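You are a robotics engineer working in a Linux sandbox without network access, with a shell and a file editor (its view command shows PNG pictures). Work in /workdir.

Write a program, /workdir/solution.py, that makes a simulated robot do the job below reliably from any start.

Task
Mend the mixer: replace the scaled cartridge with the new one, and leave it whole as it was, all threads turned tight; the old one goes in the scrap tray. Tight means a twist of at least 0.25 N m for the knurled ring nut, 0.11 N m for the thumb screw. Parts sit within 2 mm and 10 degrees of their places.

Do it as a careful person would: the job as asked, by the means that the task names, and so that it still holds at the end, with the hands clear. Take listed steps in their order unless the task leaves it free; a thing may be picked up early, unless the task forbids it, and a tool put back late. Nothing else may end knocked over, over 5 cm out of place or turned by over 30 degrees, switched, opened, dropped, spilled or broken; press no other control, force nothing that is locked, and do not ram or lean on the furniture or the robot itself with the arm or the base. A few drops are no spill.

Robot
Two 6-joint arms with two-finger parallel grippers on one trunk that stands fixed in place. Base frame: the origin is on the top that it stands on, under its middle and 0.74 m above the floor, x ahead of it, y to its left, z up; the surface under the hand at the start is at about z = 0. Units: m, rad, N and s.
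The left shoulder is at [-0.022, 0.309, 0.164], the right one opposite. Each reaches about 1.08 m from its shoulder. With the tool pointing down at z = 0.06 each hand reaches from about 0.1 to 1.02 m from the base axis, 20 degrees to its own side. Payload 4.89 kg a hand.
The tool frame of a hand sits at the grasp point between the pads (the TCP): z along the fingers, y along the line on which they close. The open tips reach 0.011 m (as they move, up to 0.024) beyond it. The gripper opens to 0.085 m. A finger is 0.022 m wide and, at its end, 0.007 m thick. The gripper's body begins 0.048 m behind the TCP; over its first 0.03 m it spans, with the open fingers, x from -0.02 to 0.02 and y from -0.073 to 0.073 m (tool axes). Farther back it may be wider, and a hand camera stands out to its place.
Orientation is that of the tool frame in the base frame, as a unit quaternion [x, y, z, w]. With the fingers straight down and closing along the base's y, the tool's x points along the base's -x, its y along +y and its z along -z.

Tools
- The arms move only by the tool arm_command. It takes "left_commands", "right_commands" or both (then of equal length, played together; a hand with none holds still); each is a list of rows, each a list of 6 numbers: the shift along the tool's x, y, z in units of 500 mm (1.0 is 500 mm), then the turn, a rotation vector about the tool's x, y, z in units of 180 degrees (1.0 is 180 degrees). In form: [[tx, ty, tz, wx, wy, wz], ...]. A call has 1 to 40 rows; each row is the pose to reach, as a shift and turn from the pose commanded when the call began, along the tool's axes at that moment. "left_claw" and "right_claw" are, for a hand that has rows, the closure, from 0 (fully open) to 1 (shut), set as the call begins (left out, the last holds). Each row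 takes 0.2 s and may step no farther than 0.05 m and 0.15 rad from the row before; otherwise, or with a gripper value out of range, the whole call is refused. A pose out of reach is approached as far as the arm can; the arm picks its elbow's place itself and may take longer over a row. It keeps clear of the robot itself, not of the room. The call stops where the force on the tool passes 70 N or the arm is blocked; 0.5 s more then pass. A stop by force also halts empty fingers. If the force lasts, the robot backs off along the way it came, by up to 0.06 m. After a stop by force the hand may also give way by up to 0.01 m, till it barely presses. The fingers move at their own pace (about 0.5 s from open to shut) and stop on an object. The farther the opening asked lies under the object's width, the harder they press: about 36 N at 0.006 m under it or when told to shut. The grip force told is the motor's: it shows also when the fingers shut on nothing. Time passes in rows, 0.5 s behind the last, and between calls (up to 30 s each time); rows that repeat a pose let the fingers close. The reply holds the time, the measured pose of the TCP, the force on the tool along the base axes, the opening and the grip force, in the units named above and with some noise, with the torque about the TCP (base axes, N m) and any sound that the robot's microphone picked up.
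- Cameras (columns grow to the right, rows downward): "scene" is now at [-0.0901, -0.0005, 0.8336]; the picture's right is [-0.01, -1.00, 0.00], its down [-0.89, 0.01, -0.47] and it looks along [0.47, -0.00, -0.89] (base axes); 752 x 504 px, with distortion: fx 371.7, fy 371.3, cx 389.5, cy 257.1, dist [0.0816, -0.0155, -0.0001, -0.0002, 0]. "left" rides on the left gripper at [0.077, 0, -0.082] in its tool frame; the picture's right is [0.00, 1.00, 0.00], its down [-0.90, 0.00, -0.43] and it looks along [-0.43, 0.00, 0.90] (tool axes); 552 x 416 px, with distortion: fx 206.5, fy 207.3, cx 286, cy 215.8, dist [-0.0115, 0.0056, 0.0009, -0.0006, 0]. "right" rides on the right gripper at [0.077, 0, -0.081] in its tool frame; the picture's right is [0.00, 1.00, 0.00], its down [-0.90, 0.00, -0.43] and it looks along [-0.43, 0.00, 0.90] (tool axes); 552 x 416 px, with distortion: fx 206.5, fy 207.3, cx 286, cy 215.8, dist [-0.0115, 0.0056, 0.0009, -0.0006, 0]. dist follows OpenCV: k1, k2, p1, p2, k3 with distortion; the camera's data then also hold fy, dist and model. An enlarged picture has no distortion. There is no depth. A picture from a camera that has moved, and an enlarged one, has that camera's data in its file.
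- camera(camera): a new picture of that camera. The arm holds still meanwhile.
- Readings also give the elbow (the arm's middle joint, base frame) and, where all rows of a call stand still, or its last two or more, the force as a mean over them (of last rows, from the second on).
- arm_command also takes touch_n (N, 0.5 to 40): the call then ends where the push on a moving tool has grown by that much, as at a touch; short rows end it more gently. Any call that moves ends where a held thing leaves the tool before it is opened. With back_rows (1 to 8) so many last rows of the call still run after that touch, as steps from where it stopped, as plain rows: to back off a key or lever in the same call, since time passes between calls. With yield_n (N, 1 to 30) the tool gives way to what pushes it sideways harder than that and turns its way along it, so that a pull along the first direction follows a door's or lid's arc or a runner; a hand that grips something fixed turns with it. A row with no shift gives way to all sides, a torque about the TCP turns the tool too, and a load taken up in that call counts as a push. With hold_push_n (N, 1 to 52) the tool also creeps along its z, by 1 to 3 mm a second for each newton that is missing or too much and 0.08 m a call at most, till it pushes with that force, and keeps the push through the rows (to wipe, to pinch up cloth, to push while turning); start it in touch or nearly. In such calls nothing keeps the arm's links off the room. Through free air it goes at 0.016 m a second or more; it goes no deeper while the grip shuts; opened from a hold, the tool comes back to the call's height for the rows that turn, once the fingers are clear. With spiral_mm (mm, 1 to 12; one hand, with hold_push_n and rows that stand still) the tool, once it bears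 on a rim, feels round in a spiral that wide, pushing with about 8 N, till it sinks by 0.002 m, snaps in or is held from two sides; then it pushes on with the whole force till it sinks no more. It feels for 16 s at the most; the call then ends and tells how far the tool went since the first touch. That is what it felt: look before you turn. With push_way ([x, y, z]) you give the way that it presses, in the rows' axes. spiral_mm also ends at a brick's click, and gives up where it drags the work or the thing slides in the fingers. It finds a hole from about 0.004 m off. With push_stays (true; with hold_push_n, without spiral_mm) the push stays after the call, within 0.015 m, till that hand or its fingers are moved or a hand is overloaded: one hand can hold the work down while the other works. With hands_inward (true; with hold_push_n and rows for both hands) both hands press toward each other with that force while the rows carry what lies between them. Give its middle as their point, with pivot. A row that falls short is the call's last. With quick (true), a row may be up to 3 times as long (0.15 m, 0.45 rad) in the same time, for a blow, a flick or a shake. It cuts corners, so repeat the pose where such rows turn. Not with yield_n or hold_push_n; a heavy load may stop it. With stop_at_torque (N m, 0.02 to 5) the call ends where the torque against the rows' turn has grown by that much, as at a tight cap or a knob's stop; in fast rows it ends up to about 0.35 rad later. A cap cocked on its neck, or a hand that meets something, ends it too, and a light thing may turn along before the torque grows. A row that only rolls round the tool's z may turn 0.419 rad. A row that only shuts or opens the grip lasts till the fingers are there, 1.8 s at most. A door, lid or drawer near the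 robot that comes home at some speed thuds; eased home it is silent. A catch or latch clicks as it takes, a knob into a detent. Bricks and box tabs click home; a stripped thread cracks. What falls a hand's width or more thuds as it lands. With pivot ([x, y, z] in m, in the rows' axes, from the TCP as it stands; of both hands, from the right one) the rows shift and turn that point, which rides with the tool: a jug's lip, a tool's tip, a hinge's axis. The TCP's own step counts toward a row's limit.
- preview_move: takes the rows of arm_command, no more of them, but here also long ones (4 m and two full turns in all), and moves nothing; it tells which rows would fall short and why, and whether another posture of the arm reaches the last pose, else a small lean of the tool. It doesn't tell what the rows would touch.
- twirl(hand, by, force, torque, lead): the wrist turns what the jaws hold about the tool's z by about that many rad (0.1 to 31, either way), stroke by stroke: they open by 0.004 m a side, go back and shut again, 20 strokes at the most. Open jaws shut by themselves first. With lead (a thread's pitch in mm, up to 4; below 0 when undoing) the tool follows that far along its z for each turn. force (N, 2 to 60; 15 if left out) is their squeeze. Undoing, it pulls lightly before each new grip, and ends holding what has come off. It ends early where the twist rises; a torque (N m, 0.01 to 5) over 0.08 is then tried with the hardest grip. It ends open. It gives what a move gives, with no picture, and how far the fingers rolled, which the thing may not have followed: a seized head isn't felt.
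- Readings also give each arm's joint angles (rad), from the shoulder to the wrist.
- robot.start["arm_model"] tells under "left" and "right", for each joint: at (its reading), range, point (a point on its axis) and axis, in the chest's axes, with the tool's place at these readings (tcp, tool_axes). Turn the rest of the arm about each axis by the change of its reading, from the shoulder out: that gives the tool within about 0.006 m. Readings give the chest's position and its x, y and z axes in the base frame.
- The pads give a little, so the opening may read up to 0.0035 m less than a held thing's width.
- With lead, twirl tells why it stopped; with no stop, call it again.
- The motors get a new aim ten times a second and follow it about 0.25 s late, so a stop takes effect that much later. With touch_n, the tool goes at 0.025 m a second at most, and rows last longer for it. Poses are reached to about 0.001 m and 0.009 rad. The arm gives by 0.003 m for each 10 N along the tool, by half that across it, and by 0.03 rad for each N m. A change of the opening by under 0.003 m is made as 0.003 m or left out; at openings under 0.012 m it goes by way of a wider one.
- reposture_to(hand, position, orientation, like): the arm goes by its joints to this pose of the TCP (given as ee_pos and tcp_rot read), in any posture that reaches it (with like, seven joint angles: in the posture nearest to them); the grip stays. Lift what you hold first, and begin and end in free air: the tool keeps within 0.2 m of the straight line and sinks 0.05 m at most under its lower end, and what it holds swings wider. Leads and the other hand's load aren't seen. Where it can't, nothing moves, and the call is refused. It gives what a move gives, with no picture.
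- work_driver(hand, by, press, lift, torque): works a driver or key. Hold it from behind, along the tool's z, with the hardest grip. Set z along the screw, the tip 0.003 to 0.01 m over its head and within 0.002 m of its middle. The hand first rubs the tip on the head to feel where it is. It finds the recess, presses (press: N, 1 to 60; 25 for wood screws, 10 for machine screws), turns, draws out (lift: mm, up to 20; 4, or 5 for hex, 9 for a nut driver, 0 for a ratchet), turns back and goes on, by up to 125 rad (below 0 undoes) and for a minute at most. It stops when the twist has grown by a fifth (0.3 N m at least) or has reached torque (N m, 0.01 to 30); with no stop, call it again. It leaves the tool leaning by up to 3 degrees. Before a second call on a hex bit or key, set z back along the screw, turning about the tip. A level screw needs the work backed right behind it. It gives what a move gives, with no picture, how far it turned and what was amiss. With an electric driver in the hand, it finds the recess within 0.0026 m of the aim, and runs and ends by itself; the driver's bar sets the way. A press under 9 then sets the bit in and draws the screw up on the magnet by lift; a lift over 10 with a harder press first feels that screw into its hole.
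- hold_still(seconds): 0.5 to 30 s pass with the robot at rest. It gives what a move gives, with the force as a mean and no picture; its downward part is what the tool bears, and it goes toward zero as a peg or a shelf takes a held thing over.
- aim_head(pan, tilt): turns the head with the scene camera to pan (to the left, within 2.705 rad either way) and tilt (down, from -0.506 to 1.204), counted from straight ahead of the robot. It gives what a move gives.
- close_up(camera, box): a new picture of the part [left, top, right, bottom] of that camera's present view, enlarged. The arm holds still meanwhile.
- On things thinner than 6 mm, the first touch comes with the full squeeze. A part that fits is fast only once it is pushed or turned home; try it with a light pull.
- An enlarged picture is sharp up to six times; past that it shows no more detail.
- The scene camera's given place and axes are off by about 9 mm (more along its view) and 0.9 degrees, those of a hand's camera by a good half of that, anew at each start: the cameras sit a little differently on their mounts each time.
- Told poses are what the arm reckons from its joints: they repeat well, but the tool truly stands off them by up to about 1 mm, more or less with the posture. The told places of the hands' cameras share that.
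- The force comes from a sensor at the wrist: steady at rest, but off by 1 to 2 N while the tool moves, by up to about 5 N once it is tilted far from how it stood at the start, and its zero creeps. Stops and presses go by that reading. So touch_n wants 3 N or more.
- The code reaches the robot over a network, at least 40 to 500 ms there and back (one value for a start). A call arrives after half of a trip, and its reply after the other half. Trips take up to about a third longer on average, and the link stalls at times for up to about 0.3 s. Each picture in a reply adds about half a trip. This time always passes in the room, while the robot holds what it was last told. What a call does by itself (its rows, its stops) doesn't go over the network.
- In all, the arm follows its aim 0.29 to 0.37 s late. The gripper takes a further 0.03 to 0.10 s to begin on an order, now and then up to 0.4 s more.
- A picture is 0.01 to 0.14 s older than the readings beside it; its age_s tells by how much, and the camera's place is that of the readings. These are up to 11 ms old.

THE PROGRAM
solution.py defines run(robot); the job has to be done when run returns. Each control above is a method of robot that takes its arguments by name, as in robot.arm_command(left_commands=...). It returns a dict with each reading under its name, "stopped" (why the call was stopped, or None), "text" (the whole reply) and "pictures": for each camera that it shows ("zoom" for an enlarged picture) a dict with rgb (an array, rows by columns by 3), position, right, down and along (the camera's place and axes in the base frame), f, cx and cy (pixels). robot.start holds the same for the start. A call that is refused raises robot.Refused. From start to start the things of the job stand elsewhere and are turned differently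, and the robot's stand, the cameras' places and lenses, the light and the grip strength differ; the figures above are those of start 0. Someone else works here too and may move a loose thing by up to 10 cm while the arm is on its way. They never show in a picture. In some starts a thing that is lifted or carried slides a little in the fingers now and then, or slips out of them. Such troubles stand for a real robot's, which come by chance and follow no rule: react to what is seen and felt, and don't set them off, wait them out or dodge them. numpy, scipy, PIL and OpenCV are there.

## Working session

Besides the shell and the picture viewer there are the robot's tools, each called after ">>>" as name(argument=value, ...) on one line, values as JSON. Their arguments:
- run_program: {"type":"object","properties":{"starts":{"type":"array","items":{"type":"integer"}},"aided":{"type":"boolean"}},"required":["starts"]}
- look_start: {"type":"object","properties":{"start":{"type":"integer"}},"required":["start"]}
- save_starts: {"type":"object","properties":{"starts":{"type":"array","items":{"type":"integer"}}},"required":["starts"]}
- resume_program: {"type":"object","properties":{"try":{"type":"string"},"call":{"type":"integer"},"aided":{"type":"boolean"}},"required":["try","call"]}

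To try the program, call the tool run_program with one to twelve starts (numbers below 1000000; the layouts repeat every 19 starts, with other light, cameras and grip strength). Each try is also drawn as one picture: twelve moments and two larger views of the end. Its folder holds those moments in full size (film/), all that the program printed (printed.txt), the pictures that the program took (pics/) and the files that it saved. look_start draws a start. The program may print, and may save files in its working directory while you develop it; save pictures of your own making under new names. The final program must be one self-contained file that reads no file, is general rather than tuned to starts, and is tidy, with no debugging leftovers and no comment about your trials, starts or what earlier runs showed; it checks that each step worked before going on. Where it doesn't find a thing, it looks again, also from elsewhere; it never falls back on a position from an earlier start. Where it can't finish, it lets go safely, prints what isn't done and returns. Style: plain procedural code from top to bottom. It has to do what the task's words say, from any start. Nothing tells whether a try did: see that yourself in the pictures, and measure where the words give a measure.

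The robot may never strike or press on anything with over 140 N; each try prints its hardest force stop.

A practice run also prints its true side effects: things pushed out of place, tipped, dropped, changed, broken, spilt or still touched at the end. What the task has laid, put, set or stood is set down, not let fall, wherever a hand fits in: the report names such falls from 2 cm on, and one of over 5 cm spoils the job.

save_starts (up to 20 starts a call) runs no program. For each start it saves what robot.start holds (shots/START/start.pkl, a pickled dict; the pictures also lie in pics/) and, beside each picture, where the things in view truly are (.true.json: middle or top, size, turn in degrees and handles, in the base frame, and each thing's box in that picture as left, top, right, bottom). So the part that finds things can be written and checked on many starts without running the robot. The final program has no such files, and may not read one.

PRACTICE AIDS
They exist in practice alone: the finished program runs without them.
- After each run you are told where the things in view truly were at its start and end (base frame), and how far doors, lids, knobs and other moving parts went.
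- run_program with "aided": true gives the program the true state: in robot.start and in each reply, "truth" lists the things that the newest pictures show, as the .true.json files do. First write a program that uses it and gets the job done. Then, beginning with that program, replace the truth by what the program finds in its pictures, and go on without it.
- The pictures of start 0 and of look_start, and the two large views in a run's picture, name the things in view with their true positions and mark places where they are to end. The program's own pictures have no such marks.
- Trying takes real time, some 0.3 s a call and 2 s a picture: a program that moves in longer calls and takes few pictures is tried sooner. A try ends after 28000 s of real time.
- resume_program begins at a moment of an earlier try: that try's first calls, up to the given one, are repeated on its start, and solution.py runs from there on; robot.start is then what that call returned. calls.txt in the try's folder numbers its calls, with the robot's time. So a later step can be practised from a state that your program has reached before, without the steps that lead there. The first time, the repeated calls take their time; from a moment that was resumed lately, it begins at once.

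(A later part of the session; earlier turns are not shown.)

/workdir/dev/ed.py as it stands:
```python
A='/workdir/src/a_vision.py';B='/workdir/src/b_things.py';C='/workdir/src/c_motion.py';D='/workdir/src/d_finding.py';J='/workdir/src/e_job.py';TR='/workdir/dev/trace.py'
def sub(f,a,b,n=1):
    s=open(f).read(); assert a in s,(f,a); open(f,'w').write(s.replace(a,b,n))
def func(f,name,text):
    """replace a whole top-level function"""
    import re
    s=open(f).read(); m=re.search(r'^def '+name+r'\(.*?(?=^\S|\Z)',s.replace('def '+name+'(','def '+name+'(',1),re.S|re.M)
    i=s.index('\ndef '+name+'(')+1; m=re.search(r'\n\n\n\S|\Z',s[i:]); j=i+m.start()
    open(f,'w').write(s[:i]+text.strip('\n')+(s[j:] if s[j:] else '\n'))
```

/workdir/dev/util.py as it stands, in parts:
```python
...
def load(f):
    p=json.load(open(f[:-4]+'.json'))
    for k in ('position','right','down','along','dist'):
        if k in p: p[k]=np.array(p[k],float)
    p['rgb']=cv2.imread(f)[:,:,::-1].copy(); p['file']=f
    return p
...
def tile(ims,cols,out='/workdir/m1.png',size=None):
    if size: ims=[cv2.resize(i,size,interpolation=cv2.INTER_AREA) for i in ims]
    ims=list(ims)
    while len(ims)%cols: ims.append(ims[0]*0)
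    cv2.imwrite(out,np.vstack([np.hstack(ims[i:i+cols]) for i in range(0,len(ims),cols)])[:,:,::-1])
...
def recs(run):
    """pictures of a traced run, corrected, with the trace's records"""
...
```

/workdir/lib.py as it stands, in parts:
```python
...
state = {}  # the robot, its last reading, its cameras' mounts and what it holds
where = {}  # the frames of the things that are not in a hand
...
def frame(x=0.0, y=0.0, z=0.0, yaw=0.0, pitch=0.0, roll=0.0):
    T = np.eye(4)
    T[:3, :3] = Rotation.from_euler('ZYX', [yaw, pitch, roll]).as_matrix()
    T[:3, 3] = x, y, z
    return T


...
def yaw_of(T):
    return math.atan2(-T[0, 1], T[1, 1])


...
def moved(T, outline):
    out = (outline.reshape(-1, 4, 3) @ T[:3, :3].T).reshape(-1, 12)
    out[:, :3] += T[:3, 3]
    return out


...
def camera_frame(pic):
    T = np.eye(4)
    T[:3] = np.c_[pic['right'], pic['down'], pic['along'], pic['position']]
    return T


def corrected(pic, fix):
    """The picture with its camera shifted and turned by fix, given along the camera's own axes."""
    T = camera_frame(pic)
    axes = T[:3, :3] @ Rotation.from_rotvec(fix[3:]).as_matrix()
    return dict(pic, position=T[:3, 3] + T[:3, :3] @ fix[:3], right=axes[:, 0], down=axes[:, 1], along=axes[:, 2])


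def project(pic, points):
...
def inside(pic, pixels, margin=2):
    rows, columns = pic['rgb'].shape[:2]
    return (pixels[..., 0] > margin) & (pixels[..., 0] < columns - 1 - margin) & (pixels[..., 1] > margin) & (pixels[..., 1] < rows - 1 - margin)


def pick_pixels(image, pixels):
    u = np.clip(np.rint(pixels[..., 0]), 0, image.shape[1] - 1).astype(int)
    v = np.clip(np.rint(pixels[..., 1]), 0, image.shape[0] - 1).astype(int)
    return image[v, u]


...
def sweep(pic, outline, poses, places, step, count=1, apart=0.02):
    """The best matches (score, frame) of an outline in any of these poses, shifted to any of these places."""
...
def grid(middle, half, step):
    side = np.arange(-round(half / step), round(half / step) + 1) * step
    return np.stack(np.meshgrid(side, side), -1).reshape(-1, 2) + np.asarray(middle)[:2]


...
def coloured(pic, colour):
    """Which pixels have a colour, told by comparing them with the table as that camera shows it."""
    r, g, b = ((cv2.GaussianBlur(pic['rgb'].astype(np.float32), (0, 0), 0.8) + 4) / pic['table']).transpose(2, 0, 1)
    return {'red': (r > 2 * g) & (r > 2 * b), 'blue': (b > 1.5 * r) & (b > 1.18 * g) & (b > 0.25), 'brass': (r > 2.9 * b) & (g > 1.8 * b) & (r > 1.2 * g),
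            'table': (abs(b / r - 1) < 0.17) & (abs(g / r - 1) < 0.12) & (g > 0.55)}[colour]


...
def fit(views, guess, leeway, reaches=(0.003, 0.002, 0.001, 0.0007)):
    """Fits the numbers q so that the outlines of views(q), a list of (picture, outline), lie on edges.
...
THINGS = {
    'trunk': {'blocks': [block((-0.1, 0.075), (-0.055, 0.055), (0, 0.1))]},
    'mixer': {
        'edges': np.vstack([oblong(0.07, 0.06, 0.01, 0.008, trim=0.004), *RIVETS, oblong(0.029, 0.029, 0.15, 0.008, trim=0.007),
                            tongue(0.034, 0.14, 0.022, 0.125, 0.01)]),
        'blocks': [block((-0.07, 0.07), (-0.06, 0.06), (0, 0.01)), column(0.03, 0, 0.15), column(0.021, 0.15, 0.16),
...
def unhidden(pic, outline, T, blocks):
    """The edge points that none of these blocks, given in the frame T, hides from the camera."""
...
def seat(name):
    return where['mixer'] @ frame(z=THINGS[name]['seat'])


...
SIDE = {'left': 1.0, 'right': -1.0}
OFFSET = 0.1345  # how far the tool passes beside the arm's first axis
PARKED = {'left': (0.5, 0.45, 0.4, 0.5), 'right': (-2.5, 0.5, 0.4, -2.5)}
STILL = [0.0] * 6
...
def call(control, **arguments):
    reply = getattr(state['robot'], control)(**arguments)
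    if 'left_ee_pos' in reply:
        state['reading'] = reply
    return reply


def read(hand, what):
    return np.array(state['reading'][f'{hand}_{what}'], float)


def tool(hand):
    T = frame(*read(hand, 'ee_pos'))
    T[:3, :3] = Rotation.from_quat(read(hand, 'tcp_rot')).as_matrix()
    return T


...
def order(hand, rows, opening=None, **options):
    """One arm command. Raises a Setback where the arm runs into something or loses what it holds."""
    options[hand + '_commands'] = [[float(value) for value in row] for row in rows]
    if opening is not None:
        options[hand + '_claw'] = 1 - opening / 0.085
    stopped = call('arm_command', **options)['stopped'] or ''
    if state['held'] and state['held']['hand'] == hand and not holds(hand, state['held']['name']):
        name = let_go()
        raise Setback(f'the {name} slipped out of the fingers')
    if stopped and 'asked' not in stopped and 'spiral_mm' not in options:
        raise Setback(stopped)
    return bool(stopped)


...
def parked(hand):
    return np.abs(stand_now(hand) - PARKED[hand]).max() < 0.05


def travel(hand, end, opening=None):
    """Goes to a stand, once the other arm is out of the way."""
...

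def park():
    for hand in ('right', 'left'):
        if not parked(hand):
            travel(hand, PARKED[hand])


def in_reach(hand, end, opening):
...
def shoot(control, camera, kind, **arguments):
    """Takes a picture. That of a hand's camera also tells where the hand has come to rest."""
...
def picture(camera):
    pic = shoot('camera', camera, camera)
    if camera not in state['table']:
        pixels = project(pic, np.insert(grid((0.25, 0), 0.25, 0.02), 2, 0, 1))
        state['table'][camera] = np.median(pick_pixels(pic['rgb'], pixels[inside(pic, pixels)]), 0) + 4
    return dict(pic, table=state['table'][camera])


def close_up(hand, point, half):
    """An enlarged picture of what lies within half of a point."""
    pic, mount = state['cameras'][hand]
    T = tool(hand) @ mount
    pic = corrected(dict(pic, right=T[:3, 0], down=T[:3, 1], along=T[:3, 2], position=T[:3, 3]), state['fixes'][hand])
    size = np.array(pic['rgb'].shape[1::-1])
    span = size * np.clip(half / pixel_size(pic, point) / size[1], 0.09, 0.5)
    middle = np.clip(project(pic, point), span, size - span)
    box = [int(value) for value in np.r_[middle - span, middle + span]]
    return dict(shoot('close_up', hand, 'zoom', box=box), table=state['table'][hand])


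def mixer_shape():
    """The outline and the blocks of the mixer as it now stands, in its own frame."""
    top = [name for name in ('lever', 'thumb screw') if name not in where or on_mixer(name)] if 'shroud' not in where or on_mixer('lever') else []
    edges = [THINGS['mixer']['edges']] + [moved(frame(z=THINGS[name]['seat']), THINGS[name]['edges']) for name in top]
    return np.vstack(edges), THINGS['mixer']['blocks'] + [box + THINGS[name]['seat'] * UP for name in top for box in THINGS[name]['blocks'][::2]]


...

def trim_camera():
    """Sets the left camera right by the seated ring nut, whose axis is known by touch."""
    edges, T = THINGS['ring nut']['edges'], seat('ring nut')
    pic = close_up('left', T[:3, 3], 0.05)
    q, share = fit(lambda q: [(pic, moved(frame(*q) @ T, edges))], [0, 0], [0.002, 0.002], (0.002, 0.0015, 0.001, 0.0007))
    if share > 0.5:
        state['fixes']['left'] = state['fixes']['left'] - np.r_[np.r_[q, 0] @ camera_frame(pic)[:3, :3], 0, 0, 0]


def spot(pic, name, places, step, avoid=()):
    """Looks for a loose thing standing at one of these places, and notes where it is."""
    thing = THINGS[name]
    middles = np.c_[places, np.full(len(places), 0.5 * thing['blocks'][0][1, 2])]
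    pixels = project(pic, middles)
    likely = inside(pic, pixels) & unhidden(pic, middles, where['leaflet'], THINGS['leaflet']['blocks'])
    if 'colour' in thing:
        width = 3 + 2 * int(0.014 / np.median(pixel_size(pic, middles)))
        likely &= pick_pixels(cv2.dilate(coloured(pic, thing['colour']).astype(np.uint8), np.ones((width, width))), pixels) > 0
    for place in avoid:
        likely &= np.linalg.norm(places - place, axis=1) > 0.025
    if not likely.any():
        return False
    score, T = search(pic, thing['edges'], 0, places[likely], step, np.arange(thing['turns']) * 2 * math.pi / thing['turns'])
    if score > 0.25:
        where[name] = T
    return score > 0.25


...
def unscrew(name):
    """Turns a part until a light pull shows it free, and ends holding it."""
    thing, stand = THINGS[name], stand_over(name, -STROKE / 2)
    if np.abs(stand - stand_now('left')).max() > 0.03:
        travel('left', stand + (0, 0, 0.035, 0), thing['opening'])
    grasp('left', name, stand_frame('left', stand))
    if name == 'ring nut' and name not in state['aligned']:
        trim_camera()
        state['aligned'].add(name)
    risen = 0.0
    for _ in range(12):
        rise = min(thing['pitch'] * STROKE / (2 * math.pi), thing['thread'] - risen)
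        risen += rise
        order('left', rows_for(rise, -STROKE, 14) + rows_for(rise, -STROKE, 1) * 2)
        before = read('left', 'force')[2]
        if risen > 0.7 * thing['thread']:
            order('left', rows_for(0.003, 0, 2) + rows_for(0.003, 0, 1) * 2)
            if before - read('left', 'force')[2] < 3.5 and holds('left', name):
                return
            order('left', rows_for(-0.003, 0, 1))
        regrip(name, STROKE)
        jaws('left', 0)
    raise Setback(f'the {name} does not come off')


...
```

```bash
cd /workdir && sed -n '1,6p;160,166p' runs/026_start9/calls.txt | cut -c1-400; python3 - <<'E'
import sys; sys.path.insert(0,'dev')
from util import *
from lib import *
import pickle
np.set_printoptions(precision=2,suppress=True,linewidth=200)
for run in ('026_start9','026_start1','026_start4'):
    st=run.split('start')[1]
    S=pickle.load(open(f'shots/{st}/start.pkl','rb'))
    T=frame(*S['left_ee_pos']); T[:3,:3]=Rotation.from_quat(S['left_tcp_rot']).as_matrix()
    mount=np.linalg.inv(T)@camera_frame(S['pictures']['left'])
    print(run)
    for r in recs(run):
        if r['camera']=='left':
            P=camera_frame(r['raw'])@np.linalg.inv(mount)
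            print(r['n'],r['caller'][0],(P-r['tools']['left'])[:3,3]*1000, np.degrees(Rotation.from_matrix(P[:3,:3]@r['tools']['left'][:3,:3].T).as_rotvec()))
E
```

```text
1 8.6 s arm_command
2 14.7 s arm_command
3 16.1 s aim_head
4 16.3 s camera
5 30.8 s arm_command
6 31.0 s camera
160 360.6 s arm_command
161 366.8 s arm_command
162 368.9 s arm_command
163 369.1 s close_up
164 374.0 s arm_command
165 376.1 s arm_command
166 378.0 s arm_command
026_start9
6 align_camera [-0.19 -1.22 -0.15] [ 0.05  0.16 -0.05]
8 align_camera [-0.04 -1.05  0.03] [-0.03  0.06  0.03]
10 align_camera [0.15 0.24 0.08] [-0.07 -0.09 -0.02]
12 align_camera [ 1.35 -0.09  0.08] [-0.19 -0.08 -0.02]
14 align_camera [ 0.89 -1.48 -0.18] [-0.17  0.1  -0.11]
59 measure_in_hand [-0.36 -0.34 -0.06] [ 0.05  0.02 -0.05]
72 measure_in_hand [ 1.5  -0.73  0.1 ] [-0.05  0.02  0.05]
79 trim_camera [ 0.72 -1.72 -0.04] [-0.12  0.19 -0.  ]
102 measure_in_hand [ 1.26 -0.09  0.1 ] [-0.11  0.    0.07]
114 measure_in_hand [ 1.51 -0.38 -0.  ] [-0.15 -0.05  0.01]
121 measure [-0.3  -0.93 -0.46] [-0.02  0.08 -0.02]
124 measure [-0.44 -1.24 -0.07] [0.02 0.09 0.07]
131 measure_in_hand [ 0.96 -1.67  0.07] [-0.08  0.14 -0.04]
138 measure_on_mixer [ 0.67 -1.43 -0.1 ] [-0.13  0.03 -0.01]
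141 measure [ 1.51 -0.77 -0.01] [-0.19  0.1  -0.04]
150 measure [ 1.65 -0.81  0.4 ] [-0.16  0.05 -0.05]
153 measure [ 1.51 -0.39 -0.  ] [-0.09 -0.08 -0.03]
156 measure [ 1.52 -0.2   0.07] [-0.13  0.    0.  ]
163 measure_in_hand [ 0.02 -1.56 -0.34] [-0.06  0.12  0.02]
188 measure_on_mixer [ 0.47  0.41 -0.08] [ 0.02 -0.03 -0.03]
213 measure_in_hand [ 0.11 -1.58  0.01] [-0.02  0.11  0.02]
238 measure_on_mixer [ 0.1   0.28 -0.13] [-0.1   0.   -0.06]
263 measure_in_hand [ 0.05 -1.48  0.01] [-0.    0.18  0.01]
289 measure_on_mixer [ 0.28  0.43 -0.01] [-0.09 -0.1  -0.04]
026_start1
6 align_camera [ 0.98 -0.91 -0.46] [-0.13 -0.05  0.13]
8 align_camera [ 0.94 -1.21 -0.27] [-0.13 -0.04  0.03]
10 align_camera [-0.22  0.23 -0.19] [-0.03 -0.    0.05]
12 align_camera [ 1.    1.32 -0.19] [-0.02 -0.14  0.08]
14 align_camera [ 1.72 -0.1  -0.43] [-0.04 -0.1   0.02]
59 measure_in_hand [-0.08 -0.31 -0.22] [-0.06 -0.05  0.1 ]
72 measure_in_hand [ 1.55  0.92 -0.42] [ 0.04 -0.04  0.1 ]
79 trim_camera [ 1.81 -0.24 -0.35] [-0.05 -0.11  0.07]
101 measure_in_hand [-0.04  0.51 -0.33] [-0.08  0.03  0.02]
113 measure_in_hand [-0.02  0.61 -0.51] [-0.08 -0.07  0.05]
119 measure [ 0.12  0.98 -0.16] [ 0.06 -0.01  0.06]
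125 measure_in_hand [ 1.51  0.97 -0.12] [ 0.06 -0.07  0.08]
132 measure_on_mixer [ 1.4   0.9  -0.49] [-0.01 -0.    0.07]
135 measure [ 0.95  1.15 -0.22] [-0.01 -0.09  0.08]
142 measure_in_hand [ 1.17 -0.42 -0.23] [-0.07 -0.12 -0.01]
168 measure_on_mixer [ 0.26  0.61 -0.5 ] [-0.03  0.01  0.06]
193 measure_in_hand [ 0.99 -0.72 -0.57] [-0.07 -0.05  0.09]
219 measure_on_mixer [ 0.15  0.48 -0.29] [-0.02  0.01 -0.07]
250 measure_in_hand [ 1.27 -0.81 -0.19] [-0.07 -0.06  0.05]
275 measure_on_mixer [ 0.05  0.62 -0.18] [-0.06 -0.02  0.14]
301 measure_in_hand [ 0.93 -0.76 -0.37] [-0.04 -0.05 -0.02]
326 measure_on_mixer [-0.03  1.05  0.07] [-0.06 -0.08  0.06]
026_start4
8 align_camera [ 0.47  0.51 -0.11] [-0.1   0.09  0.07]
10 align_camera [ 0.77  0.78 -0.31] [-0.09 -0.05  0.03]
12 align_camera [ 0.01  0.13 -0.15] [ 0.11 -0.03 -0.01]
14 align_camera [-0.35  0.71 -0.25] [ 0.   -0.17  0.03]
16 align_camera [-0.13  1.07 -0.31] [-0.08 -0.18  0.03]
60 measure_in_hand [0.06 0.34 0.03] [ 0.04  0.   -0.04]
72 measure_in_hand [-0.01  0.06 -0.2 ] [0.05 0.02 0.12]
80 trim_camera [ 0.11  1.22 -0.21] [-0.12 -0.06  0.08]
103 measure_in_hand [-0.35  0.71 -0.21] [-0.01 -0.11  0.  ]
115 measure_in_hand [-0.66  0.51 -0.41] [ 0.09 -0.09 -0.03]
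121 measure [-0.03  1.25 -0.3 ] [-0.03 -0.19  0.04]
127 measure_in_hand [-0.15  1.24 -0.21] [-0.03 -0.19  0.05]
134 measure_on_mixer [-0.26  0.96 -0.2 ] [-0.04 -0.17 -0.03]
137 measure [-0.07  0.36 -0.15] [-0.04 -0.11  0.05]
144 measure_in_hand [ 0.4   0.69 -0.41] [-0.16  0.02  0.05]
169 measure_on_mixer [-0.11  0.1  -0.12] [ 0.02 -0.06  0.05]
172 measure [ 0.47  0.32 -0.1 ] [ 0.01  0.04 -0.03]
178 measure_in_hand [-0.08  0.28 -0.2 ] [ 0.09 -0.15  0.01]
194 measure_in_hand [-0.36  0.38 -0.08] [ 0.04 -0.09 -0.02]
210 measure_in_hand [0.13 0.21 0.  ] [-0.   -0.11  0.08]
226 measure_in_hand [-0.19  0.23  0.2 ] [ 0.06 -0.07  0.01]
```

```bash
cd /workdir && for r in runs/025_* runs/026_*; do echo $r $(grep -h -m1 -- '-> align_camera' $r/trace.txt | cut -c18-60) $(grep -h -m1 -- '-> feel_axis' $r/trace.txt| cut -c20-60) $(grep -A3 -m1 '^trim_camera' $r/trace.txt | grep -- '-> fit'); done; python3 - <<'E'
import sys; sys.path.insert(0,'dev')
from util import *
from lib import *
import pickle,glob
np.set_printoptions(precision=2,suppress=True,linewidth=200)
for d in sorted(glob.glob('runs/02[56]*')):
    run=d[5:]; st=run.split('start')[1]
    S=pickle.load(open(f'shots/{st}/start.pkl','rb'))
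    D=pickle.load(open(d+'/data.pkl','rb'))
    F=[f for f in sorted(glob.glob(d+'/pics/*.png')) if not f.split('/')[-1].startswith('000')]
    A=[];b=[];A2=[];b2=[]
    for r,f in zip(D,F):
        if r['camera']=='left':
            p=load(f); C=camera_frame(p); T=r['tools']['left']
            A.append(np.c_[T[:3,:3],np.eye(3)[:,:2]]); b.append(C[:3,3]-T[:3,3])
    A=np.vstack(A);b=np.concatenate(b); x=np.linalg.lstsq(A,b,rcond=None)[0]
    tr=[t for t in D[0]['truth'] if 'screw' in t['name']]
    print(run,'mount',x[:3]*1000,'w',x[3:]*1000,'res',np.std(A@x-b)*1000, tr and tr[0].get('centre'))
E
python3 -c "
import json;print(json.load(open('/workdir/runs/026_start9/pics/'+sorted(__import__('os').listdir('/workdir/runs/026_start9/pics'))[12])))"
```

```text
runs/025_start0 a <[ 243.7 -129.4 0. ] yaw 89.5 tilt 0.0 e <[ 244.4 -130. 0. ] yaw 89.5 tilt 0 -> fit ([ 0.0003 -0.0003], 0.8123)
runs/025_start1 a <[ 295.9 -180.2 0. ] yaw 90.3 tilt 0.0 e <[ 295. -179.9 0. ] yaw 90.3 tilt 0 -> fit ([ 0.0014 -0.001 ], 0.8398)
runs/025_start3 a <[245. 20.5 0. ] yaw 89.8 tilt 0.0> e <[244.8 20. 0. ] yaw 89.8 tilt 0.0> -> fit ([0.0013 0.0002], 0.7857)
runs/025_start5 a <[ 195. -178.9 0. ] yaw 90.2 tilt 0.0 e <[ 195.2 -179.4 0. ] yaw 90.2 tilt 0 -> fit ([ 0.0005 -0.0003], 0.8126)
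runs/026_start1 a <[ 295.8 -180.3 0. ] yaw 90.3 tilt 0.0 e <[ 294.8 -180.4 0. ] yaw 90.3 tilt 0 -> fit ([ 0.0016 -0.0002], 0.8248)
runs/026_start10 a <[ 194.9 -129.8 0. ] yaw 90.1 tilt 0.0 e <[ 194.8 -130.4 0. ] yaw 90.1 tilt 0 -> fit ([0.0011 0.0002], 0.8289)
runs/026_start13 a <[244.5 -80.5 0. ] yaw 89.9 tilt 0.0> e <[244. -80. 0.] yaw 89.9 tilt 0.0>
runs/026_start2 a <[144.3 -30.4 0. ] yaw 90.5 tilt 0.0> e <[145. -29.8 0. ] yaw 90.5 tilt 0.0> -> fit ([ 0.0005 -0.0016], 0.8029)
runs/026_start4 a <[195.3 -29.5 0. ] yaw 90.4 tilt 0.0> e <[195.2 -30. 0. ] yaw 90.4 tilt 0.0> -> fit ([ 0.0005 -0.0002], 0.8159)
runs/026_start6 a <[294.6 -79.5 0. ] yaw 89.8 tilt 0.0> e <[294.9 -80. 0. ] yaw 89.8 tilt 0.0> -> fit ([0.0003 0.0002], 0.8485)
runs/026_start7 a <[294.3 19.4 0. ] yaw 90.1 tilt 0.0> e <[294.5 20.1 0. ] yaw 90.1 tilt 0.0> -> fit ([ 0.001 -0.0011], 0.8098)
runs/026_start9 a <[ 295.3 -180.8 0. ] yaw 89.8 tilt 0.0 e <[ 294.8 -180. 0. ] yaw 89.8 tilt 0 -> fit ([ 0.0018 -0.0008], 0.8055)
025_start0 mount [ 76.83   0.04 -82.62] w [-0.53  0.46] res 0.16534825375404927 [0.245, -0.13, 0.199]
025_start1 mount [ 76.94  -0.05 -82.61] w [0.89 0.24] res 0.1619734354860734 [0.295, -0.18, 0.199]
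025_start3 mount [ 76.9    0.   -82.57] w [0.4  0.69] res 0.1599953612307941 [0.245, 0.02, 0.199]
025_start5 mount [ 76.91   0.07 -82.47] w [-0.22  0.61] res 0.17933236248127632 [0.195, -0.18, 0.199]
026_start1 mount [ 76.83  -0.04 -82.54] w [0.78 0.24] res 0.1556577796068449 [0.295, -0.18, 0.199]
026_start10 mount [ 76.99   0.21 -82.45] w [-0.32  0.37] res 0.24102275584288438 [0.195, -0.13, 0.199]
026_start13 mount [ 76.9    0.08 -82.69] w [ 0.53 -0.45] res 0.08877820985353514 [0.245, -0.08, 0.199]
026_start2 mount [ 76.92  -0.   -82.47] w [-0.57 -0.42] res 0.17723760111528097 [0.145, -0.03, 0.199]
026_start4 mount [ 76.87   0.03 -82.4 ] w [-0.01  0.68] res 0.14126141803133316 [0.195, -0.03, 0.199]
026_start6 mount [ 77.03   0.04 -82.7 ] w [-0.6   0.48] res 0.2579314718469688 [0.295, -0.08, 0.199]
026_start7 mount [ 76.91  -0.12 -82.56] w [-0.15 -0.66] res 0.2035488495757939 [0.295, 0.02, 0.199]
026_start9 mount [ 76.88  -0.01 -82.7 ] w [ 0.64 -0.55] res 0.13727235422664005 [0.295, -0.18, 0.199]
{'position': [0.2169, -0.1641, 0.3575], 'right': [0.1873, 0.9822, -0.0082], 'down': [0.8868, -0.1654, 0.4316], 'along': [0.4226, -0.088, -0.902], 'f': 515.3, 'cx': 275.6, 'cy': 248.5, 'age_s': 0.04}
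```

```bash
cd /workdir && cat > dev/e15.py <<'E'
import sys; sys.path.insert(0,'dev')
from util import *
import lib
from lib import *
import pickle,glob
np.set_printoptions(precision=2,suppress=True,linewidth=200)
def posed(r,mount):
    T=r['tools'][r['camera']]@mount
    return dict(r['raw'],right=T[:3,0],down=T[:3,1],along=T[:3,2],position=T[:3,3])
for d in sorted(glob.glob('runs/02[56]*')):
    run=d[5:]; st=run.split('start')[1]
    S=pickle.load(open(f'shots/{st}/start.pkl','rb'))
    T=frame(*S['left_ee_pos']); T[:3,:3]=Rotation.from_quat(S['left_tcp_rot']).as_matrix()
    mount=np.linalg.inv(T)@camera_frame(S['pictures']['left'])
    R=recs(run)
    al=[r for r in R if r['caller'] and r['caller'][0]=='align_camera' and r['camera']=='left' and 'dist' not in r['raw']][:4]
    where.clear(); where.update(al[0]['where'])
    edges,blocks=mixer_shape()
    later=[r for r in R if r['n']>40][0]['where']['mixer']
    T=later
    pics=[posed(r,mount) for r in al]
    f0=[r for r in R if r['n']>40][0]['fixes']['left']
    pics=[corrected(p,f0) for p in pics]
    shown = [edges[unhidden(pic, moved(T, edges), T, blocks)] for pic in pics]
    q, share = fit(lambda q: [(corrected(pic, q[:6]), moved(frame(q[6], q[7], 0, q[8]), part)) for pic, part in zip(pics, shown)],
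                   [0] * 6 + [*T[:2, 3], yaw_of(T)], [0.004, 0.004, 0.01, 0.01, 0.01, 0.01, 0.01, 0.01, 0.05], (0.005, 0.003, 0.002, 0.001, 0.001))
    fx=f0+q[:6]
    print(run,'mixer',q[6:8]*1000,'feel',later[:2,3]*1000,'share %.2f'%share,'fix',fx*1000)
    out=[]
    for r in R:
        if r['caller'] and r['caller'][0] in('measure_on_mixer','trim_camera'):
            name=r['caller'][2] if len(r['caller'])>2 else 'ring nut'
            pic=corrected(posed(r,mount),fx); where.clear(); where.update(r['where'])
            edges,T=THINGS[name]['edges'],seat(name)
            rise = sweep(pic, edges, [frame(z=T[2, 3] + z, yaw=yaw_of(T)) for z in np.arange(-0.002, 0.012, 0.001)], T[None, :2, 3], 0.0015)[0][1][2, 3] - T[2, 3]
            q, share = fit(lambda q: [(pic, moved(T @ frame(*q), edges))], [0, 0, rise, 0, 0, 0], [0.0004, 0.0004, 0.003, 0.05, 0.01, 0.01], (0.002, 0.001, 0.0007))
            print('    ',r['n'],r['caller'][0][:4],name,q[:3]*1000,'%.2f'%share)
E
python3 dev/e15.py
```

```text
025_start0 mixer [ 244.51 -130.09] feel [ 244.37 -129.99] share 0.68 fix [ -0.18   1.94  12.85 -10.22   1.88   0.37]
     77 trim ring nut [-0.33 -0.54 -0.59] 0.79
     131 meas new cartridge [-0.11 -0.09  0.3 ] 0.74
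     165 meas ring nut [0.46 0.39 0.74] 0.82
     182 meas shroud [ 0.08 -0.    0.64] 0.89
     200 meas lever [ 0.05 -0.01 -0.64] 0.78
     226 meas thumb screw [ 0.   -0.08  0.03] 0.84
025_start1 mixer [ 294.72 -180.15] feel [ 295.   -179.93] share 0.65 fix [ 4.28 -2.69  1.72  4.3   6.95 -0.59]
     79 trim ring nut [-0.58  0.03 -0.59] 0.83
     155 meas new cartridge [-0.09  0.09 -0.06] 0.57
025_start3 mixer [245.11  20.05] feel [244.85  20.02] share 0.72 fix [-2.12  2.95  3.61 -4.98  6.8  10.08]
     77 trim ring nut [-0.2  -0.54 -0.93] 0.75
     135 meas new cartridge [ 0.18 -0.1  -0.65] 0.70
     169 meas ring nut [0.11 0.61 0.04] 0.77
     184 meas shroud [0.23 0.03 0.27] 0.83
     201 meas lever [ 0.09  0.   -0.1 ] 0.75
     228 meas thumb screw [ 0.02 -0.03 -0.55] 0.89
025_start5 mixer [ 195.28 -179.1 ] feel [ 195.25 -179.45] share 0.67 fix [  2.05  -0.94  12.77 -12.78  11.52   5.68]
     78 trim ring nut [-0.35 -0.23  0.09] 0.81
     137 meas new cartridge [ 0.15 -0.11  0.04] 0.74
     171 meas ring nut [ 0.45  0.44 -0.14] 0.75
     187 meas shroud [ 0.26 -0.01  1.56] 0.90
     202 meas shroud [0.07 0.03 1.77] 0.89
     217 meas shroud [ 0.19 -0.16  0.46] 0.90
     232 meas lever [ 0.11 -0.21 -0.73] 0.79
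     259 meas thumb screw [-0.01  0.04 -0.6 ] 0.91
026_start1 mixer [ 294.79 -180.12] feel [ 294.81 -180.43] share 0.65 fix [ 4.29 -2.92  1.17  3.11  6.33 -0.53]
     79 trim ring nut [-0.33 -0.39 -0.15] 0.82
     132 meas new cartridge [ 0.27 -0.08 -0.42] 0.77
     168 meas ring nut [ 0.42  0.33 -0.34] 0.62
     219 meas ring nut [0.43 0.39 0.01] 0.74
     275 meas ring nut [ 0.4   0.43 -0.29] 0.75
     326 meas ring nut [ 0.44  0.35 -0.21] 0.79
026_start10 mixer [ 195.26 -130.17] feel [ 194.81 -130.4 ] share 0.67 fix [-3.83  0.5   7.52  2.23 10.08  6.02]
     79 trim ring nut [-0.14 -0.56 -0.48] 0.76
026_start13 mixer [243.9  -79.96] feel [243.99 -79.97] share 0.66 fix [ 2.56 -3.1   5.35 -4.22  4.    1.14]
026_start2 mixer [144.78 -29.82] feel [145.05 -29.84] share 0.66 fix [ 1.78 -0.27 14.55 -2.4  -4.19 -0.34]
     82 trim ring nut [-0.49 -0.37 -0.37] 0.77
     134 meas new cartridge [0.26 0.13 0.52] 0.76
     168 meas ring nut [0.54 0.19 0.15] 0.75
     217 meas ring nut [0.38 0.47 0.01] 0.75
     267 meas ring nut [0.49 0.42 0.07] 0.76
     323 meas ring nut [0.29 0.58 0.17] 0.76
     391 meas shroud [0.11 0.21 0.35] 0.89
026_start4 mixer [194.89 -30.11] feel [195.17 -29.97] share 0.70 fix [ 2.47  0.27  2.58 -1.44  1.21 -0.18]
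     80 trim ring nut [-0.47 -0.27 -0.62] 0.81
     134 meas new cartridge [-0.05 -0.18 -0.08] 0.77
     169 meas ring nut [0.42 0.45 0.13] 0.80
026_start6 mixer [295.   -80.03] feel [294.9 -80. ] share 0.71 fix [-3.85 -2.44 10.14  1.1   0.75  4.1 ]
     82 trim ring nut [-0.17 -0.59 -0.63] 0.84
     138 meas new cartridge [ 0.15 -0.15  0.31] 0.72
     173 meas ring nut [0.34 0.56 0.16] 0.83
026_start7 mixer [294.75  20.17] feel [294.54  20.08] share 0.63 fix [-0.93  0.09 -2.04  3.85  8.96  3.09]
     79 trim ring nut [ 0.02 -0.42 -1.11] 0.79
     148 meas new cartridge [-0.23  0.07  0.37] 0.74
     182 meas ring nut [0.23 0.21 0.48] 0.80
     238 meas ring nut [0.17 0.24 0.41] 0.84
     278 meas shroud [ 0.17 -0.16  0.51] 0.85
026_start9 mixer [ 294.69 -179.77] feel [ 294.82 -179.97] share 0.65 fix [-2.67 -1.79  6.02  2.18 -0.91  1.52]
     79 trim ring nut [ 0.12 -0.61 -0.38] 0.81
     138 meas new cartridge [-0.14 -0.31  0.47] 0.70
     188 meas ring nut [0.03 0.56 0.73] 0.80
     238 meas ring nut [0.35 0.4  0.93] 0.83
     289 meas ring nut [0.14 0.54 0.71] 0.81
```

```bash
cd /workdir && cat dev/x1.py; ls shots; python3 - <<'E'
import pickle,json,glob,math,numpy as np
np.set_printoptions(precision=3,suppress=True,linewidth=200)
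for s in sorted(int(d.split('/')[1]) for d in glob.glob('shots/*')):
    S=pickle.load(open(f'shots/{s}/start.pkl','rb'))
    T={}
    for f in glob.glob(f'shots/{s}/pics/*.true.json'):
        J=json.load(open(f))
        for t in (J if isinstance(J,list) else J.get('things',J)): T[t['name']]=t.get('centre') or t.get('top')
    c=T.get('new cartridge'); b=np.array(S['arm_model']['right']['point'][0][:2])
    print(s,'L',S['left_ee_pos'],S['left_joint angles'][0],'R',S['right_ee_pos'],'j1',S['right_joint angles'][0],'housing %.0f'%(math.degrees(S['right_joint angles'][0])+90),'mixer',T.get('thumb screw'),'cart',c, c and 'ang %.0f r %.3f'%(math.degrees(math.atan2(c[1]-b[1],c[0]-b[0])),math.hypot(c[1]-b[1],c[0]-b[0])))
E
```

```text
def _x(robot):
    begin(robot); state['fixes']['scene']=np.zeros(6)
    call('aim_head', pan=-0.4, tilt=1.2)
    h=stand_now('right')[0]
    print('start', read('right','joint angles'))
    def go(stand):
        fr=route('right',np.array(stand,float),None); play('right',fr+[fr[-1]]*2)
        print(np.round(stand,2), read('right','joint angles')[:4], [l for l in state['reading']['text'].split('\n') if 'leant' in l or 'heard' in l])
    go((h,0.55,0.42,h)); go((h,REACH,0.42,h))
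    for hh in np.arange(h-0.15,h-1.3,-0.15):
        go((hh,REACH,0.42,hh))
    r=robot.camera(camera='scene'); print([(t['centre'],t.get('tilt')) for t in r['truth'] if t['name']=='new cartridge'])
REACH=0.70
def run(robot): _x(robot)
0
1
10
11
12
13
14
15
16
17
18
2
3
4
5
6
7
8
9
0 L [0.4719, -0.0483, 0.3953] 0.634 R [0.4946, -0.5871, 0.3853] j1 -0.66 housing 52 mixer [0.245, -0.13, 0.199] cart [0.233, -0.302, 0.042] ang 34 r 0.209
1 L [0.4702, -0.0637, 0.4321] 0.654 R [0.3861, -0.4727, 0.4188] j1 -0.579 housing 57 mixer [0.295, -0.18, 0.199] cart [0.336, -0.361, 0.042] ang 12 r 0.282
2 L [0.4253, 0.211, 0.4533] 0.195 R [0.513, -0.2821, 0.4342] j1 0.009 housing 91 mixer [0.145, -0.03, 0.199] cart [0.042, -0.172, 0.042] ang 94 r 0.249
3 L [0.4799, 0.2908, 0.4646] -0.012 R [0.3794, -0.083, 0.4229] j1 0.518 housing 120 mixer [0.245, 0.02, 0.199] cart [0.243, -0.1, 0.042] ang 60 r 0.369
4 L [0.3766, 0.0954, 0.4725] 0.497 R [0.4853, -0.282, 0.4556] j1 0.009 housing 91 mixer [0.195, -0.03, 0.199] cart [0.177, -0.255, 0.042] ang 55 r 0.202
5 L [0.4736, -0.0327, 0.4079] 0.611 R [0.3705, -0.5644, 0.3802] j1 -0.838 housing 42 mixer [0.195, -0.18, 0.199] cart [0.221, -0.317, 0.042] ang 33 r 0.191
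6 L [0.4583, 0.1239, 0.4351] 0.367 R [0.4163, -0.2276, 0.4667] j1 0.157 housing 99 mixer [0.295, -0.08, 0.199] cart [0.408, -0.014, 0.042] ang 49 r 0.535
7 L [0.4646, 0.3146, 0.4567] -0.072 R [0.5551, -0.0838, 0.3781] j1 0.37 housing 111 mixer [0.295, 0.02, 0.199] cart [0.4, 0.042, 0.042] ang 54 r 0.574
8 L [0.4696, 0.0686, 0.4686] 0.457 R [0.518, -0.3727, 0.432] j1 -0.192 housing 79 mixer [0.295, -0.08, 0.199] cart [0.201, -0.241, 0.042] ang 52 r 0.228
9 L [0.4739, -0.0279, 0.3923] 0.604 R [0.4536, -0.4146, 0.4679] j1 -0.333 housing 71 mixer [0.295, -0.18, 0.199] cart [0.436, -0.289, 0.042] ang 19 r 0.398
10 L [0.4751, -0.0081, 0.4306] 0.574 R [0.4223, -0.523, 0.4102] j1 -0.641 housing 53 mixer [0.195, -0.13, 0.199] cart [0.213, -0.364, 0.042] ang 20 r 0.163
11 L [0.5822, 0.3192, 0.3819] -0.065 R [0.469, -0.0727, 0.4432] j1 0.45 housing 116 mixer [0.245, 0.02, 0.199] cart [0.15, -0.153, 0.042] ang 71 r 0.282
12 L [0.3857, 0.0403, 0.4748] 0.592 R [0.4939, -0.5352, 0.3925] j1 -0.564 housing 58 mixer [0.245, -0.13, 0.199] cart [0.214, -0.257, 0.042] ang 47 r 0.224
13 L [0.379, 0.0823, 0.4247] 0.522 R [0.3819, -0.2823, 0.4251] j1 0.01 housing 91 mixer [0.245, -0.08, 0.199] cart [0.117, -0.271, 0.042] ang 69 r 0.160
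14 L [0.3814, 0.0738, 0.4782] 0.534 R [0.4582, -0.3238, 0.4441] j1 -0.096 housing 84 mixer [0.245, -0.08, 0.199] cart [0.253, -0.202, 0.042] ang 48 r 0.291
15 L [0.3866, 0.0392, 0.4679] 0.593 R [0.4735, -0.3808, 0.4731] j1 -0.234 housing 77 mixer [0.295, -0.13, 0.199] cart [0.359, -0.043, 0.042] ang 52 r 0.481
16 L [0.4738, 0.023, 0.4303] 0.529 R [0.3687, -0.4224, 0.4273] j1 -0.457 housing 64 mixer [0.245, -0.13, 0.199] cart [0.285, -0.379, 0.042] ang 10 r 0.229
17 L [0.466, 0.0937, 0.403] 0.417 R [0.4066, -0.2442, 0.4825] j1 0.117 housing 97 mixer [0.295, -0.08, 0.199] cart [0.152, -0.219, 0.042] ang 65 r 0.221
18 L [0.406, 0.2461, 0.4725] 0.112 R [0.3803, -0.0793, 0.48] j1 0.525 housing 120 mixer [0.245, 0.02, 0.199] cart [0.258, -0.094, 0.042] ang 59 r 0.381
```

```bash
cd /workdir && cat > /tmp/p.py <<'E'
import sys; sys.path.insert(0,'/workdir/dev')
from ed import *
# pictures take their pose from the tool's reading
func(D,'shoot','''
def from_hand(hand, pic):
    """A picture with its camera placed by the hand's reading and by how the camera was found to sit."""
    T = tool(hand) @ state['cameras'][hand][1]
    return corrected(dict(pic, right=T[:3, 0], down=T[:3, 1], along=T[:3, 2], position=T[:3, 3]), state['fixes'][hand])
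''')
sub(D,"""    pic = shoot('camera', camera, camera)
""","""    pic = call('camera', camera=camera)['pictures'][camera]
    pic = from_hand(camera, pic) if camera in SIDE else corrected(pic, state['fixes'][camera])
""")
sub(D,"""    pic, mount = state['cameras'][hand]
    T = tool(hand) @ mount
    pic = corrected(dict(pic, right=T[:3, 0], down=T[:3, 1], along=T[:3, 2], position=T[:3, 3]), state['fixes'][hand])
""","""    pic = from_hand(hand, state['cameras'][hand][0])
""")
sub(D,"return dict(shoot('close_up', hand, 'zoom', box=box), table=state['table'][hand])","return dict(from_hand(hand, call('close_up', camera=hand, box=box)['pictures']['zoom']), table=state['table'][hand])")
s=open(D).read(); i=s.index('def trim_camera'); j=s.index('def spot('); open(D,'w').write(s[:i]+s[j:])
sub(J,"""    if name == 'ring nut' and name not in state['aligned']:
        trim_camera()
        state['aligned'].add(name)
""","")
sub(TR,"trim_camera ","")
# parking
sub(C,"PARKED = {'left': (0.5, 0.45, 0.4, 0.5), 'right': (-2.5, 0.5, 0.4, -2.5)}","PARKED = {'left': (0.5, 0.45, 0.4, 0.5), 'right': (1.57, 0.13, 0.6, 1.57)}")
func(C,'park','''
def park():
    for hand in SIDE:
        if not parked(hand):
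            travel(hand, PARKED[hand])
''')
sub(C,"""    if stopped and 'asked' not in stopped and 'spiral_mm' not in options:""","""    if stopped and 'asked' not in stopped and 'left the tool' not in stopped and 'spiral_mm' not in options:""")
E
python3 /tmp/p.py; cat > dev/e16.py <<'E'
import sys; sys.path.insert(0,'dev')
from util import *
from lib import *
import glob
ims=[]
for d in sorted(glob.glob('runs/02[56]*')):
    f=sorted(glob.glob(d+'/pics/*_scene.png'))[1]; pic=load(f)
    pixels = project(pic, np.insert(grid((0.25, 0), 0.25, 0.02), 2, 0, 1))
    pic['table']=np.median(pick_pixels(pic['rgb'], pixels[inside(pic, pixels)]), 0) + 4
    m=coloured(pic,'table')
    xs=np.arange(0.4,1.2,0.01)
    P=np.stack(np.meshgrid(xs,np.arange(-0.6,0.6,0.02),[0],indexing='ij'),-1)[:,:,0]
    sh=pick_pixels(m,project(pic,P)).mean(1)
    print(d,''.join(str(min(9,int(s*10))) for s in sh))
    im=pic['rgb'].copy(); im[m]=(im[m]*0.6+np.array([0,100,0])).astype(np.uint8); ims.append(im)
tile(ims,4,size=(470,315))
E
python3 dev/e16.py
```

```text
runs/025_start0 99887666666666666655555566555555555555000000000000000000000000000000000000000000
runs/025_start1 79887778777666555555555555555555555555555454455200000000000000000000000000000000
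runs/025_start3 99999998887766666666666666665656555300000000000000000000000000000000000000000000
runs/025_start5 76666665556555555555555555555553000000000000000000000000000000000000000000000000
runs/026_start1 78887778777766555555555555555555555555554454455200000000000000000000000000000000
runs/026_start10 77766666666666666666565555555555400000000000000000000000000000000000000000000000
runs/026_start13 55555555555555555555555555555555555555520000000000000000000000000000000000000000
runs/026_start2 77766666666666666556555555555530000000000000000000000000000000000000000000000000
runs/026_start4 66655555556655555555555555555557500000000000000000000000000000000000000000000000
runs/026_start6 88889999986666666666666666666555555555555530000000000000000000000000000000000000
runs/026_start7 98888899888877766666666666666666555555555554200000000000000000000000000000000000
runs/026_start9 88888887777666666665555555555555555555555552000000000000000000000000000000000000
```

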